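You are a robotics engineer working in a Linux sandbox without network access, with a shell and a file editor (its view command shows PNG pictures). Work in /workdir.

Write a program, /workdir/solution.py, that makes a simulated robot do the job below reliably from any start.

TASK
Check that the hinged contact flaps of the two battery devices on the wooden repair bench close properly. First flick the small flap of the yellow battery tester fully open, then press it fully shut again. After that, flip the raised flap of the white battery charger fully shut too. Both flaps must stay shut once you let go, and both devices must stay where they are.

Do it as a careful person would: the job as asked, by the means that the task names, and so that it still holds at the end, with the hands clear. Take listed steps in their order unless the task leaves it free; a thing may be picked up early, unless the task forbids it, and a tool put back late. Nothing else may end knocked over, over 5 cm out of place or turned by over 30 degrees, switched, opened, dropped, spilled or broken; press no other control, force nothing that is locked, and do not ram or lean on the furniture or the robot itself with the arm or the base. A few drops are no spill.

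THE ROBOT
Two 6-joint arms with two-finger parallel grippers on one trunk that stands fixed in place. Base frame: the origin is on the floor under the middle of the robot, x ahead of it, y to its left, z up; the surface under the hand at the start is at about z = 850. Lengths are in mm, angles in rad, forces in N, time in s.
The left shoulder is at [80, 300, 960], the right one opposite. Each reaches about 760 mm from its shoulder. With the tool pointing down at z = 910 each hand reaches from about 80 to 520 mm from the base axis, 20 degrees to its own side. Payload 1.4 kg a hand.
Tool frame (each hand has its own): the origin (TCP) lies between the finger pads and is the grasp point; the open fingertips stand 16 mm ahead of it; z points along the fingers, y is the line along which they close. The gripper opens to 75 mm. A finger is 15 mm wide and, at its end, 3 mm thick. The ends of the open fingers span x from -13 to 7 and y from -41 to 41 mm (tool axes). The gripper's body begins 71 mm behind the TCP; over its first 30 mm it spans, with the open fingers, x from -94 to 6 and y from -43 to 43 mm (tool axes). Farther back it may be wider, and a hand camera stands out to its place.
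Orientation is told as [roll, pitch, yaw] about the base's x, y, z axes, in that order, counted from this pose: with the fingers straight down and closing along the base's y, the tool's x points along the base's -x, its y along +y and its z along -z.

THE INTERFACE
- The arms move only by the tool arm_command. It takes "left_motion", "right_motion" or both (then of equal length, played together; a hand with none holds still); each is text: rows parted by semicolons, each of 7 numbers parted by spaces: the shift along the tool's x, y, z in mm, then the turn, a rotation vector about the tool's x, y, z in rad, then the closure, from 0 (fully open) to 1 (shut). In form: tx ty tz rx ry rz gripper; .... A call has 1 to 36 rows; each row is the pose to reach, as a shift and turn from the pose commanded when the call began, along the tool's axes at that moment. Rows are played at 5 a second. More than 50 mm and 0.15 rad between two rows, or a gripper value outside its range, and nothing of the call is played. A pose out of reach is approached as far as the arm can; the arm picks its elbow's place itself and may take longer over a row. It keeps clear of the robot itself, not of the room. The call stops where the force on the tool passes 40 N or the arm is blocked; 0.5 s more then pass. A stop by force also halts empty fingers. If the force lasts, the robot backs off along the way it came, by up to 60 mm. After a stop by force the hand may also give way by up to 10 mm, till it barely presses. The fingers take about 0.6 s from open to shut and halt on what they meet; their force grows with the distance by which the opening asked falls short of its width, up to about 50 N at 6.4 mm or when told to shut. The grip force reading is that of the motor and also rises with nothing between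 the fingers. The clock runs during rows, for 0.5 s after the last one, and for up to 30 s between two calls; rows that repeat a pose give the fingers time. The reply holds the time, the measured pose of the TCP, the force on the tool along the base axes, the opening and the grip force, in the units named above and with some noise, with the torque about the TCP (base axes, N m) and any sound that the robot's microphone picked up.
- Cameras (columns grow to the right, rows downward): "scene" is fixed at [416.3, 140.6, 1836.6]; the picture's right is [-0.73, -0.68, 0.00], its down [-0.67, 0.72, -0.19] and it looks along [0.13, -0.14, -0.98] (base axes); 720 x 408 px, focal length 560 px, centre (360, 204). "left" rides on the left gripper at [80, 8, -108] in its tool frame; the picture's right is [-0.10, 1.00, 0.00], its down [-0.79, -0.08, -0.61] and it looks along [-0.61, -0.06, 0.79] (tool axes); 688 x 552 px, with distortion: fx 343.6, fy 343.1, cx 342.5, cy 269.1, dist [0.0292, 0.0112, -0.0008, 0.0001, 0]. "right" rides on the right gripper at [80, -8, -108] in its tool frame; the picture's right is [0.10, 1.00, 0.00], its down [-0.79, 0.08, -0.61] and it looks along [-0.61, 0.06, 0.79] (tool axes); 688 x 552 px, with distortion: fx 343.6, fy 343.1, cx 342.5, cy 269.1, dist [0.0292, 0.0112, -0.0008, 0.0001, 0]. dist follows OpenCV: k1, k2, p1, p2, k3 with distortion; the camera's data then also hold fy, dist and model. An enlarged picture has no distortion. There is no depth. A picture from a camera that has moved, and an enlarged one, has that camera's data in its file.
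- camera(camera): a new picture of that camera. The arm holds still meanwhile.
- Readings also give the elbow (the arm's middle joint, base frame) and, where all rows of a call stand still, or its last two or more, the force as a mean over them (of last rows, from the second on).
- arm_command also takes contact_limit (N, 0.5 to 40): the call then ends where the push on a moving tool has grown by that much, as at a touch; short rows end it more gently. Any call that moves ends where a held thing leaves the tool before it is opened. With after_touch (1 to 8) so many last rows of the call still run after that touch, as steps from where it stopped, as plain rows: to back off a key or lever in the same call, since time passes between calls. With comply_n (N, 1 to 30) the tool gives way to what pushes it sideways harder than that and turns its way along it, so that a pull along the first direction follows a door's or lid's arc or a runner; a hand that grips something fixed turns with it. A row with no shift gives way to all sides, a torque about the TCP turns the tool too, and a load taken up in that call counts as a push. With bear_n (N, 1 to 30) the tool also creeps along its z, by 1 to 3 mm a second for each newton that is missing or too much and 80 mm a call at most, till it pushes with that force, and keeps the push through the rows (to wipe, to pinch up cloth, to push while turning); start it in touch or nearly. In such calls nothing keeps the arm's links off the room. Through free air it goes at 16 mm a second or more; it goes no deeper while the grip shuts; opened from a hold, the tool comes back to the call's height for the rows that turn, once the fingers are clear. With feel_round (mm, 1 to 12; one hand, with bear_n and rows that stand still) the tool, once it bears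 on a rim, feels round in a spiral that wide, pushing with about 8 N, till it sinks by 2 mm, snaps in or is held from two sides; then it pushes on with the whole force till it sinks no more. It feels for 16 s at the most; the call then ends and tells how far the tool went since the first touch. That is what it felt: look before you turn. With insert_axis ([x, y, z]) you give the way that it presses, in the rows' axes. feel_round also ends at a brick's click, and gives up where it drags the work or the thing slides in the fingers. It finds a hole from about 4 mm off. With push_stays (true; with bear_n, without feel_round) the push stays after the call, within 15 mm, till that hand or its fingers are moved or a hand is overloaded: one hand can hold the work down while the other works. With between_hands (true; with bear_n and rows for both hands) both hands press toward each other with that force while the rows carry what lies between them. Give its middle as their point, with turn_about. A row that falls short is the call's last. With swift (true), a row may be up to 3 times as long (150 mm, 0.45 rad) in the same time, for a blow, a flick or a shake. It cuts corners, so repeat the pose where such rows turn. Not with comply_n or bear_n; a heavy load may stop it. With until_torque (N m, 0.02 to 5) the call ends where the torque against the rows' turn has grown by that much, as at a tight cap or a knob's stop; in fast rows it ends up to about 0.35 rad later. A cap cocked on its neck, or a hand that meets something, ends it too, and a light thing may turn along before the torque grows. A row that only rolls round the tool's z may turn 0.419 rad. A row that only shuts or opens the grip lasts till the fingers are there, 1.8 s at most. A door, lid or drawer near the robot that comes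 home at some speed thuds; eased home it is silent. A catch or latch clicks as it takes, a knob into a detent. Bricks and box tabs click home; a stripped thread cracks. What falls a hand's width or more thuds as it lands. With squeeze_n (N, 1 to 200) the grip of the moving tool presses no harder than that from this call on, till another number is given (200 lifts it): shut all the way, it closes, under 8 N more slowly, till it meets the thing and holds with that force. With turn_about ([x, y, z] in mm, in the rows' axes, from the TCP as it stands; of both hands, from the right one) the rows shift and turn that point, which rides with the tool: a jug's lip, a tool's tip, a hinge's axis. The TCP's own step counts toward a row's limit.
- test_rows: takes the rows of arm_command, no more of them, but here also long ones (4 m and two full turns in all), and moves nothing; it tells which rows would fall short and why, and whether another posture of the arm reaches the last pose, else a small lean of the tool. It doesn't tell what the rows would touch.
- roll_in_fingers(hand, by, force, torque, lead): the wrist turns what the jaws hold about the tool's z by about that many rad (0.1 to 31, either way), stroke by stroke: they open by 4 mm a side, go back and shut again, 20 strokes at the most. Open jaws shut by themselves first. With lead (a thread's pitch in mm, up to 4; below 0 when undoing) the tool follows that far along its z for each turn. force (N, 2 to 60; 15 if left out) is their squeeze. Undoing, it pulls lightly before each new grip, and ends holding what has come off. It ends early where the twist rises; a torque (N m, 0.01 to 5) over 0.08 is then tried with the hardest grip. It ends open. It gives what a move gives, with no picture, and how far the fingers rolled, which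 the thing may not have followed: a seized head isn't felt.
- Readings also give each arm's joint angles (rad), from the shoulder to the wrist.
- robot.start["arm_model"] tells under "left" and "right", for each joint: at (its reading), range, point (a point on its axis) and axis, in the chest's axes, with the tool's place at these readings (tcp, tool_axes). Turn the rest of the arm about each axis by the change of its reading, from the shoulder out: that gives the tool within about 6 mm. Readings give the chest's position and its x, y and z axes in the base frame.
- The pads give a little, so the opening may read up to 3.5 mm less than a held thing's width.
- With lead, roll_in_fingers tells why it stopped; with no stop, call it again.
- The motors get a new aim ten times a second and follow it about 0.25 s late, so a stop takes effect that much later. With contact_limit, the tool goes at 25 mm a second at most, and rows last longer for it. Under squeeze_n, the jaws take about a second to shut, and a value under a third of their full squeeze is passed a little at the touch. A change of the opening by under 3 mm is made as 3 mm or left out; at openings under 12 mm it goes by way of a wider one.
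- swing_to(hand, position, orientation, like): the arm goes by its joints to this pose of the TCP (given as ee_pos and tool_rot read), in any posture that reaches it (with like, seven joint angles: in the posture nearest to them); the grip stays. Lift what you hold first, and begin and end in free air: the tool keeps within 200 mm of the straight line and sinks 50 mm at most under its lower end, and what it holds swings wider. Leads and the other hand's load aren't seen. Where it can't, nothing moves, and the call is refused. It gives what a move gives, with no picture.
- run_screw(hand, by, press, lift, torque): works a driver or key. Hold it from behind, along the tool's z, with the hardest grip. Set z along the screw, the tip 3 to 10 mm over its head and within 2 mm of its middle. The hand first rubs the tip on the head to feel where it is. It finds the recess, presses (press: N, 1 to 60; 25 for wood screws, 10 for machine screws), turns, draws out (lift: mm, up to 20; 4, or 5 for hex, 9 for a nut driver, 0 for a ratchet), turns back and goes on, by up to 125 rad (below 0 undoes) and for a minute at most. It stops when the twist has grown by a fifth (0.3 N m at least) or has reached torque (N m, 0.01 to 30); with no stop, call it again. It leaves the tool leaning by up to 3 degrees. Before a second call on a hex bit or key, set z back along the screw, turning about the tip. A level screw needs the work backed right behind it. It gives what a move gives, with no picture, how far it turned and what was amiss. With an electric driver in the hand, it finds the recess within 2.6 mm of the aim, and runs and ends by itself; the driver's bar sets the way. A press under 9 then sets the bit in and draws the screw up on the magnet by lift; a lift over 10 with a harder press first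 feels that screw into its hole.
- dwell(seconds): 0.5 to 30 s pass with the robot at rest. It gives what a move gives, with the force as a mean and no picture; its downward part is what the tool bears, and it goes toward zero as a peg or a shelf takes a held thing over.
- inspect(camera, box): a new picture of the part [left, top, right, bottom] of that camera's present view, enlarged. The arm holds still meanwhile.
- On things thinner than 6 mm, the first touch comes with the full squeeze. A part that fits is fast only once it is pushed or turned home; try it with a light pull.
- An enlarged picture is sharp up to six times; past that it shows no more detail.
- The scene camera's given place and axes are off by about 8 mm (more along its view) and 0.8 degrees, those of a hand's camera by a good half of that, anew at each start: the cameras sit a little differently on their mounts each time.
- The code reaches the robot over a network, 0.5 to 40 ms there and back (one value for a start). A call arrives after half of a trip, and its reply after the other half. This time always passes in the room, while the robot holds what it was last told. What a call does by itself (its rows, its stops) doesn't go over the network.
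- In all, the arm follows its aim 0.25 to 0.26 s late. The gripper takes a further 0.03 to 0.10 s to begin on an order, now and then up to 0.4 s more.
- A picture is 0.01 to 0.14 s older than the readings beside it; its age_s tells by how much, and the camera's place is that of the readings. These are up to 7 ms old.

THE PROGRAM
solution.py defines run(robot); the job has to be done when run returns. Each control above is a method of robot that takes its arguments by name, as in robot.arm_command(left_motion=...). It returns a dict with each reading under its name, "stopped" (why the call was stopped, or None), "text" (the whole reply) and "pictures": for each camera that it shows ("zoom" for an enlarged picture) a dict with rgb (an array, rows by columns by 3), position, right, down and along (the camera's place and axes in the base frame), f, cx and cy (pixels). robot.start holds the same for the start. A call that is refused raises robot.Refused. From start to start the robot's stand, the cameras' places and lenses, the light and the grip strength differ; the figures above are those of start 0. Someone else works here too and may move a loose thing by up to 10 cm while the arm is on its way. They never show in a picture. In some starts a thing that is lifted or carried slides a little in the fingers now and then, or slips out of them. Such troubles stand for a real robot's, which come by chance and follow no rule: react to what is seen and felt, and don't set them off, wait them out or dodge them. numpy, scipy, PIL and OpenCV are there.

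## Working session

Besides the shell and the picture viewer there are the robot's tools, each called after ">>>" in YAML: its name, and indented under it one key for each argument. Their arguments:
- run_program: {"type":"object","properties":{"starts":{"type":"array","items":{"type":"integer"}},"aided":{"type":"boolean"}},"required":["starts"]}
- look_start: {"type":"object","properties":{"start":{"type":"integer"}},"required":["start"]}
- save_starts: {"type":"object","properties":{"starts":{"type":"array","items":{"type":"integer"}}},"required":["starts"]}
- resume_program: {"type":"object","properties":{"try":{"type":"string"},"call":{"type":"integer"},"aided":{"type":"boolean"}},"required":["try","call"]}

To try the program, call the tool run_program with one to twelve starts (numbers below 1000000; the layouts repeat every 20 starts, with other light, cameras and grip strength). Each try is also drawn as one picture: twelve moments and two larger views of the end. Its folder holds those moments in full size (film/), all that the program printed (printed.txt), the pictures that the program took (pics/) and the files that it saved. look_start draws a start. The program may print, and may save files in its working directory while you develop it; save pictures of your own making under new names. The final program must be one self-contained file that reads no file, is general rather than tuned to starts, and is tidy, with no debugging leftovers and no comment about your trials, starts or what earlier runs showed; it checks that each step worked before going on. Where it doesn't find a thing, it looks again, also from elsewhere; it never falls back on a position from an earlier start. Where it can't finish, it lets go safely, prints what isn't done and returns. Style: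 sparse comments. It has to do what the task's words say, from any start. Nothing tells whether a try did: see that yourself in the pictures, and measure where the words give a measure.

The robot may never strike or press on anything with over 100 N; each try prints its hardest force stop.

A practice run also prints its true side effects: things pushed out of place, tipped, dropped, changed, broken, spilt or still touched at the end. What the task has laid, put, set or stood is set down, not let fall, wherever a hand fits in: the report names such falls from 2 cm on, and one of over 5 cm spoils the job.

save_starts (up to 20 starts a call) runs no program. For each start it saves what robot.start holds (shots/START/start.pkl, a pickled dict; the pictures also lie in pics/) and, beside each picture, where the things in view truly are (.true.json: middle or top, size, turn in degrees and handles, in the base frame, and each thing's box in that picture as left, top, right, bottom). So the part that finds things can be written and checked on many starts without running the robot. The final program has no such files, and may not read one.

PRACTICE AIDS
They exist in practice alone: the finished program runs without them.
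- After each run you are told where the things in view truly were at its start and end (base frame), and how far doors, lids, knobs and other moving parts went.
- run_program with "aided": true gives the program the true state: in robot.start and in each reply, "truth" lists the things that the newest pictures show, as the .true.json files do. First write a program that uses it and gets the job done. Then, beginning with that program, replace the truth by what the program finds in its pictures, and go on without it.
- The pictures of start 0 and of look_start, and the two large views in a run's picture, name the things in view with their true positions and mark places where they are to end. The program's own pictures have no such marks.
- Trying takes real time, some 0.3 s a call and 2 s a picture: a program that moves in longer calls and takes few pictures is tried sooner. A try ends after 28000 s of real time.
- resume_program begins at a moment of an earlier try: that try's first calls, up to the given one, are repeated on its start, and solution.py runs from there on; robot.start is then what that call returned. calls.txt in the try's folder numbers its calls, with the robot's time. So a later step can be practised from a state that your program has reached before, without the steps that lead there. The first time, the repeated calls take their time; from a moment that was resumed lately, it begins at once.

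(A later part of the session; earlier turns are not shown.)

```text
truly, at the start (base frame, mm): battery tester contact flap middle [632.0, 164.0, 930.0], turned to -3.0 degrees (shut 0.0, open 115.0); charger contact flap middle [609.0, -71.0, 946.0], turned to 115.0 degrees (shut 0.0, open 115.0); battery charger plug middle [532.0, -180.0, 871.0], turned 89.0 degrees; battery tester test button middle [598.0, 220.0, 878.0], slid to -0.0 (shut 0.0, open 3.0); battery tester middle [611.0, 200.0, 889.0], turned -90.0 degrees; battery charger cord middle [619.0, -148.0, 862.0]; hand tools drawer middle [537.0, -68.0, 731.0], slid to 0.0 (shut 0.0, open 300.0); pickup winder reset button middle [718.0, -320.0, 904.0], slid to -0.0 (shut 0.0, open 3.0); charger charge button middle [565.0, 8.0, 875.0], slid to -0.0 (shut 0.0, open 3.0); components drawer middle [537.0, 575.0, 731.0], slid to 0.0 (shut 0.0, open 300.0); battery charger middle [610.0, -10.0, 888.0], turned 180.0 degrees; winder crank middle [775.0, -349.0, 969.0], turned to 0.0 degrees (shut 0.0, open 360.0); winder faceplate middle [775.0, -205.0, 941.0], turned to 0.0 degrees (shut 0.0, open 360.0); pickup bobbin middle [696.0, -45.0, 858.0], turned -94.0 degrees; pickup bobbin middle [745.0, -45.0, 858.0], turned -89.0 degrees; winding wire spool middle [820.0, -153.0, 882.0], turned 90.0 degrees
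truly, at the end (base frame, mm): battery tester contact flap middle [632.0, 163.0, 930.0], turned to -3.0 degrees (shut 0.0, open 115.0); charger contact flap middle [609.0, -42.0, 927.0], turned to -3.0 degrees (shut 0.0, open 115.0); battery charger plug middle [532.0, -180.0, 871.0], turned 89.0 degrees; battery tester test button middle [598.0, 219.0, 878.0], slid to -0.0 (shut 0.0, open 3.0); battery tester middle [611.0, 199.0, 889.0], turned -90.0 degrees; battery charger cord middle [619.0, -148.0, 862.0]; amplifier valve middle [695.0, 305.0, 893.0], turned -90.0 degrees; pickup winder reset button middle [718.0, -320.0, 904.0], slid to -0.0 (shut 0.0, open 3.0); charger charge button middle [565.0, 8.0, 875.0], slid to -0.0 (shut 0.0, open 3.0); red test lead middle [699.0, 445.0, 853.0]; winder crank middle [775.0, -349.0, 969.0], turned to 0.0 degrees (shut 0.0, open 360.0); battery charger middle [610.0, -10.0, 888.0], turned 180.0 degrees; hand tools drawer middle [537.0, -68.0, 731.0], slid to 0.0 (shut 0.0, open 300.0); winder faceplate middle [775.0, -205.0, 941.0], turned to 0.0 degrees (shut 0.0, open 360.0); amplifier valve middle [780.0, 305.0, 893.0], turned -90.0 degrees; pickup bobbin middle [696.0, -45.0, 858.0], turned -94.0 degrees
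truly, parts that move: battery tester contact flap turns from 0 (shut) to 115 (open) degrees: -3 at the start, -3 to 115 on the way, -3 at the end; charger contact flap turns from 0 (shut) to 115 (open) degrees: 115 at the start, -3 to 115 on the way, -3 at the end; battery tester test button slides from 0 (shut) to 3 (open) mm: -0 at the start, -0 to -0 on the way, -0 at the end; hand tools drawer slides from 0 (shut) to 300 (open) mm: 0 at the start, 0 to 0 on the way, 0 at the end; pickup winder reset button slides from 0 (shut) to 3 (open) mm: -0 at the start, -0 to -0 on the way, -0 at the end; charger charge button slides from 0 (shut) to 3 (open) mm: -0 at the start, -0 to -0 on the way, -0 at the end; components drawer slides from 0 (shut) to 300 (open) mm: 0 at the start, 0 to 0 on the way, 0 at the end; winder crank turns from 0 (shut) to 360 (open) degrees: 0 at the start, 0 to 0 on the way, 0 at the end
done: open the tester's flap
done: press the tester's flap shut
done: shut the charger's flap

start 12230: the program ran to its end; ended at 80 s after 54 calls; force stops 0; side effects: none; picture: runs/017_start12230/film.png
truly, at the start (base frame, mm): battery tester contact flap middle [632.0, 114.0, 930.0], turned to -3.0 degrees (shut 0.0, open 115.0); charger contact flap middle [609.0, -121.0, 946.0], turned to 115.0 degrees (shut 0.0, open 115.0); battery charger plug middle [532.0, -230.0, 871.0], turned 89.0 degrees; battery tester test button middle [598.0, 170.0, 878.0], slid to -0.0 (shut 0.0, open 3.0); battery charger cord middle [619.0, -198.0, 862.0]; battery tester middle [611.0, 150.0, 889.0], turned -90.0 degrees; hand tools drawer middle [537.0, -118.0, 731.0], slid to 0.0 (shut 0.0, open 300.0); amplifier valve middle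 [695.0, 255.0, 893.0], turned -90.0 degrees; components drawer middle [537.0, 525.0, 731.0], slid to 0.0 (shut 0.0, open 300.0); charger charge button middle [565.0, -42.0, 875.0], slid to -0.0 (shut 0.0, open 3.0); red test lead middle [699.0, 395.0, 853.0]; battery charger middle [610.0, -60.0, 888.0], turned 180.0 degrees; pickup bobbin middle [696.0, -95.0, 858.0], turned -94.0 degrees; amplifier valve middle [780.0, 255.0, 893.0], turned -90.0 degrees; winder faceplate middle [775.0, -255.0, 941.0], turned to 0.0 degrees (shut 0.0, open 360.0); winder crank middle [775.0, -399.0, 969.0], turned to 0.0 degrees (shut 0.0, open 360.0)
truly, at the end (base frame, mm): battery tester contact flap middle [632.0, 114.0, 930.0], turned to -3.0 degrees (shut 0.0, open 115.0); charger contact flap middle [609.0, -92.0, 927.0], turned to -3.0 degrees (shut 0.0, open 115.0); battery charger plug middle [532.0, -230.0, 871.0], turned 89.0 degrees; battery tester test button middle [598.0, 170.0, 878.0], slid to -0.0 (shut 0.0, open 3.0); battery charger cord middle [619.0, -198.0, 862.0]; battery tester middle [611.0, 150.0, 889.0], turned -90.0 degrees; amplifier valve middle [695.0, 255.0, 893.0], turned -90.0 degrees; charger charge button middle [565.0, -42.0, 875.0], slid to -0.0 (shut 0.0, open 3.0); pickup winder reset button middle [718.0, -370.0, 904.0], slid to -0.0 (shut 0.0, open 3.0); battery charger middle [610.0, -60.0, 888.0], turned 180.0 degrees; red test lead middle [699.0, 395.0, 853.0]; hand tools drawer middle [537.0, -118.0, 731.0], slid to 0.0 (shut 0.0, open 300.0); winder faceplate middle [775.0, -255.0, 941.0], turned to 0.0 degrees (shut 0.0, open 360.0); winder crank middle [775.0, -399.0, 969.0], turned to 0.0 degrees (shut 0.0, open 360.0); pickup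 bobbin middle [696.0, -95.0, 858.0], turned -94.0 degrees; components drawer middle [537.0, 525.0, 731.0], slid to 0.0 (shut 0.0, open 300.0)
truly, parts that move: battery tester contact flap turns from 0 (shut) to 115 (open) degrees: -3 at the start, -3 to 115 on the way, -3 at the end; charger contact flap turns from 0 (shut) to 115 (open) degrees: 115 at the start, -3 to 115 on the way, -3 at the end; battery tester test button slides from 0 (shut) to 3 (open) mm: -0 at the start, -0 to -0 on the way, -0 at the end; hand tools drawer slides from 0 (shut) to 300 (open) mm: 0 at the start, 0 to 0 on the way, 0 at the end; components drawer slides from 0 (shut) to 300 (open) mm: 0 at the start, 0 to 0 on the way, 0 at the end; charger charge button slides from 0 (shut) to 3 (open) mm: -0 at the start, -0 to -0 on the way, -0 at the end; winder faceplate turns from 0 (shut) to 360 (open) degrees: 0 at the start, 0 to 0 on the way, 0 at the end; winder crank turns from 0 (shut) to 360 (open) degrees: 0 at the start, 0 to 0 on the way, 0 at the end
done: open the tester's flap
done: press the tester's flap shut
done: shut the charger's flap

start 13351: the program ran to its end; ended at 82 s after 56 calls; force stops 0; side effects: none; picture: runs/017_start13351/film.png
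truly, at the start (base frame, mm): battery tester contact flap middle [632.0, 64.0, 930.0], turned to -3.0 degrees (shut 0.0, open 115.0); charger contact flap middle [609.0, -171.0, 946.0], turned to 115.0 degrees (shut 0.0, open 115.0); battery charger plug middle [532.0, -280.0, 871.0], turned 89.0 degrees; battery charger cord middle [619.0, -248.0, 862.0]; hand tools drawer middle [537.0, -168.0, 731.0], slid to 0.0 (shut 0.0, open 300.0); battery tester test button middle [598.0, 120.0, 878.0], slid to -0.0 (shut 0.0, open 3.0); charger charge button middle [565.0, -92.0, 875.0], slid to -0.0 (shut 0.0, open 3.0); components drawer middle [537.0, 475.0, 731.0], slid to 0.0 (shut 0.0, open 300.0); battery charger middle [610.0, -110.0, 888.0], turned 180.0 degrees; battery tester middle [611.0, 100.0, 889.0], turned -90.0 degrees; red test lead middle [699.0, 345.0, 853.0]; amplifier valve middle [695.0, 205.0, 893.0], turned -90.0 degrees; pickup bobbin middle [696.0, -145.0, 858.0], turned -94.0 degrees; pickup bobbin middle [745.0, -145.0, 858.0], turned -89.0 degrees; amplifier valve middle [780.0, 205.0, 893.0], turned -90.0 degrees; red test lead second plug middle [798.0, 295.0, 858.0], turned 0.0 degrees
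truly, at the end (base frame, mm): battery tester contact flap middle [632.0, 63.0, 930.0], turned to -3.0 degrees (shut 0.0, open 115.0); charger contact flap middle [609.0, -142.0, 927.0], turned to -3.0 degrees (shut 0.0, open 115.0); battery charger plug middle [532.0, -280.0, 871.0], turned 89.0 degrees; battery charger cord middle [619.0, -248.0, 862.0]; battery tester test button middle [598.0, 120.0, 878.0], slid to -0.0 (shut 0.0, open 3.0); charger charge button middle [565.0, -92.0, 875.0], slid to -0.0 (shut 0.0, open 3.0); battery charger middle [610.0, -110.0, 888.0], turned 180.0 degrees; battery tester middle [611.0, 100.0, 889.0], turned -90.0 degrees; amplifier valve middle [695.0, 205.0, 893.0], turned -90.0 degrees; red test lead middle [699.0, 345.0, 853.0]; pickup winder reset button middle [718.0, -420.0, 904.0], slid to -0.0 (shut 0.0, open 3.0); pickup bobbin middle [696.0, -145.0, 858.0], turned -94.0 degrees; winder faceplate middle [775.0, -305.0, 941.0], turned to 0.0 degrees (shut 0.0, open 360.0); winder crank middle [775.0, -449.0, 969.0], turned to 0.0 degrees (shut 0.0, open 360.0); pickup bobbin middle [745.0, -145.0, 858.0], turned -89.0 degrees; amplifier valve middle [780.0, 205.0, 893.0], turned -90.0 degrees
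truly, parts that move: battery tester contact flap turns from 0 (shut) to 115 (open) degrees: -3 at the start, -3 to 115 on the way, -3 at the end; charger contact flap turns from 0 (shut) to 115 (open) degrees: 115 at the start, -3 to 115 on the way, -3 at the end; hand tools drawer slides from 0 (shut) to 300 (open) mm: 0 at the start, 0 to 0 on the way, 0 at the end; battery tester test button slides from 0 (shut) to 3 (open) mm: -0 at the start, -0 to -0 on the way, -0 at the end; charger charge button slides from 0 (shut) to 3 (open) mm: -0 at the start, -0 to -0 on the way, -0 at the end; components drawer slides from 0 (shut) to 300 (open) mm: 0 at the start, 0 to 0 on the way, 0 at the end; winder faceplate turns from 0 (shut) to 360 (open) degrees: 0 at the start, 0 to 0 on the way, 0 at the end; pickup winder reset button slides from 0 (shut) to 3 (open) mm: -0 at the start, -0 to -0 on the way, -0 at the end
done: open the tester's flap
done: press the tester's flap shut
done: shut the charger's flap
```

View /workdir/runs/017_start3262/film.png

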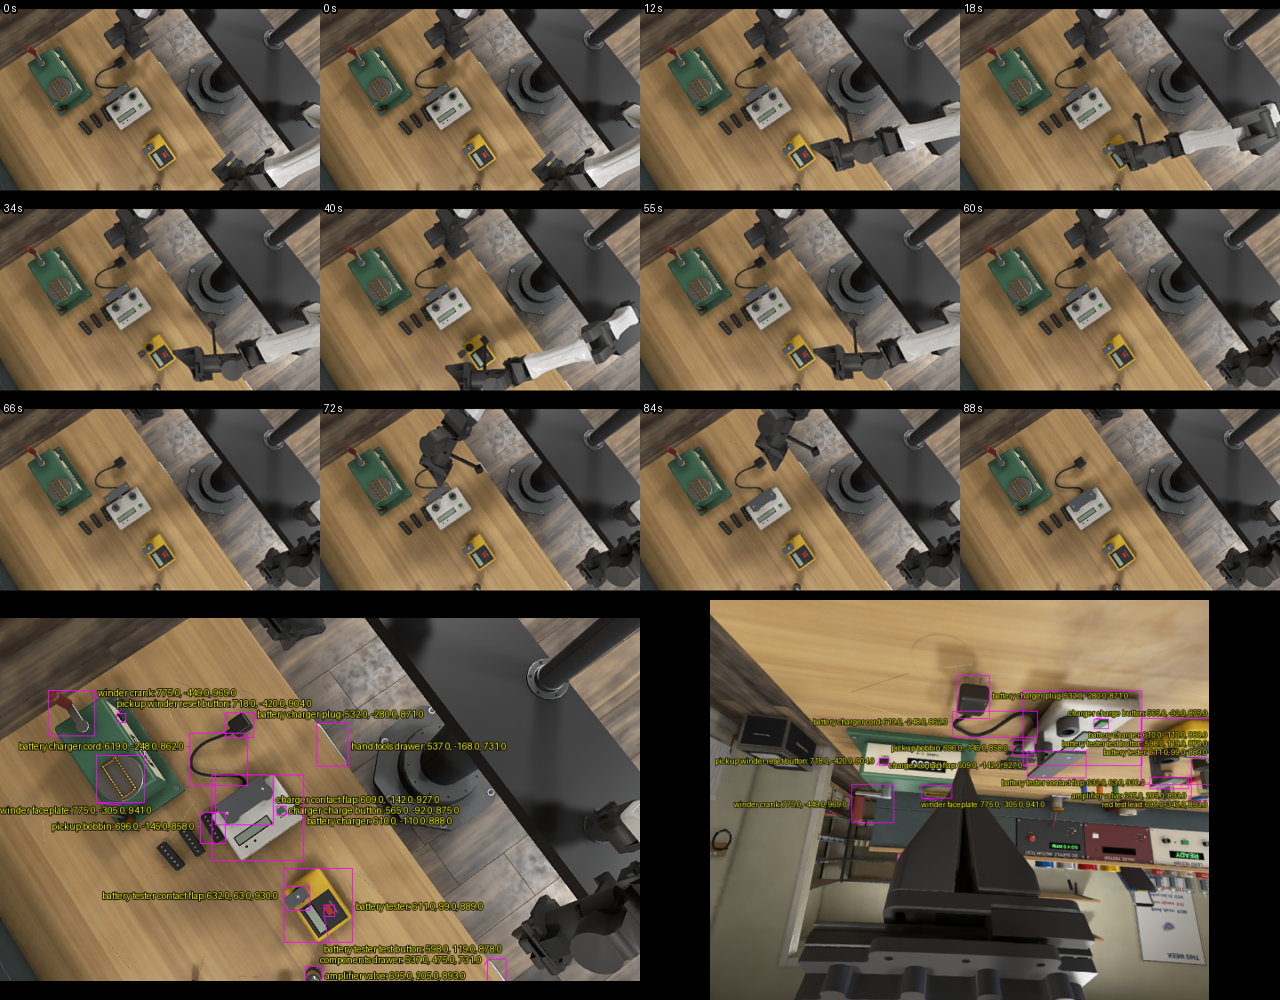

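```bash
cd /workdir && md5sum solution.py runs/017_*/solution.py | cut -c1-32 | sort | uniq -c; cat runs/017_*/printed.txt | sort | uniq -c; grep -nE "^(import|from) |truth|[^_]open\(" solution.py
```

```text
     13 2d099ab81b5b9a85a703f4192cff454b
     12 done: open the tester's flap
     12 done: press the tester's flap shut
     12 done: shut the charger's flap
2:import itertools
4:import cv2
5:import numpy as np
6:from scipy.spatial.transform import Rotation
```

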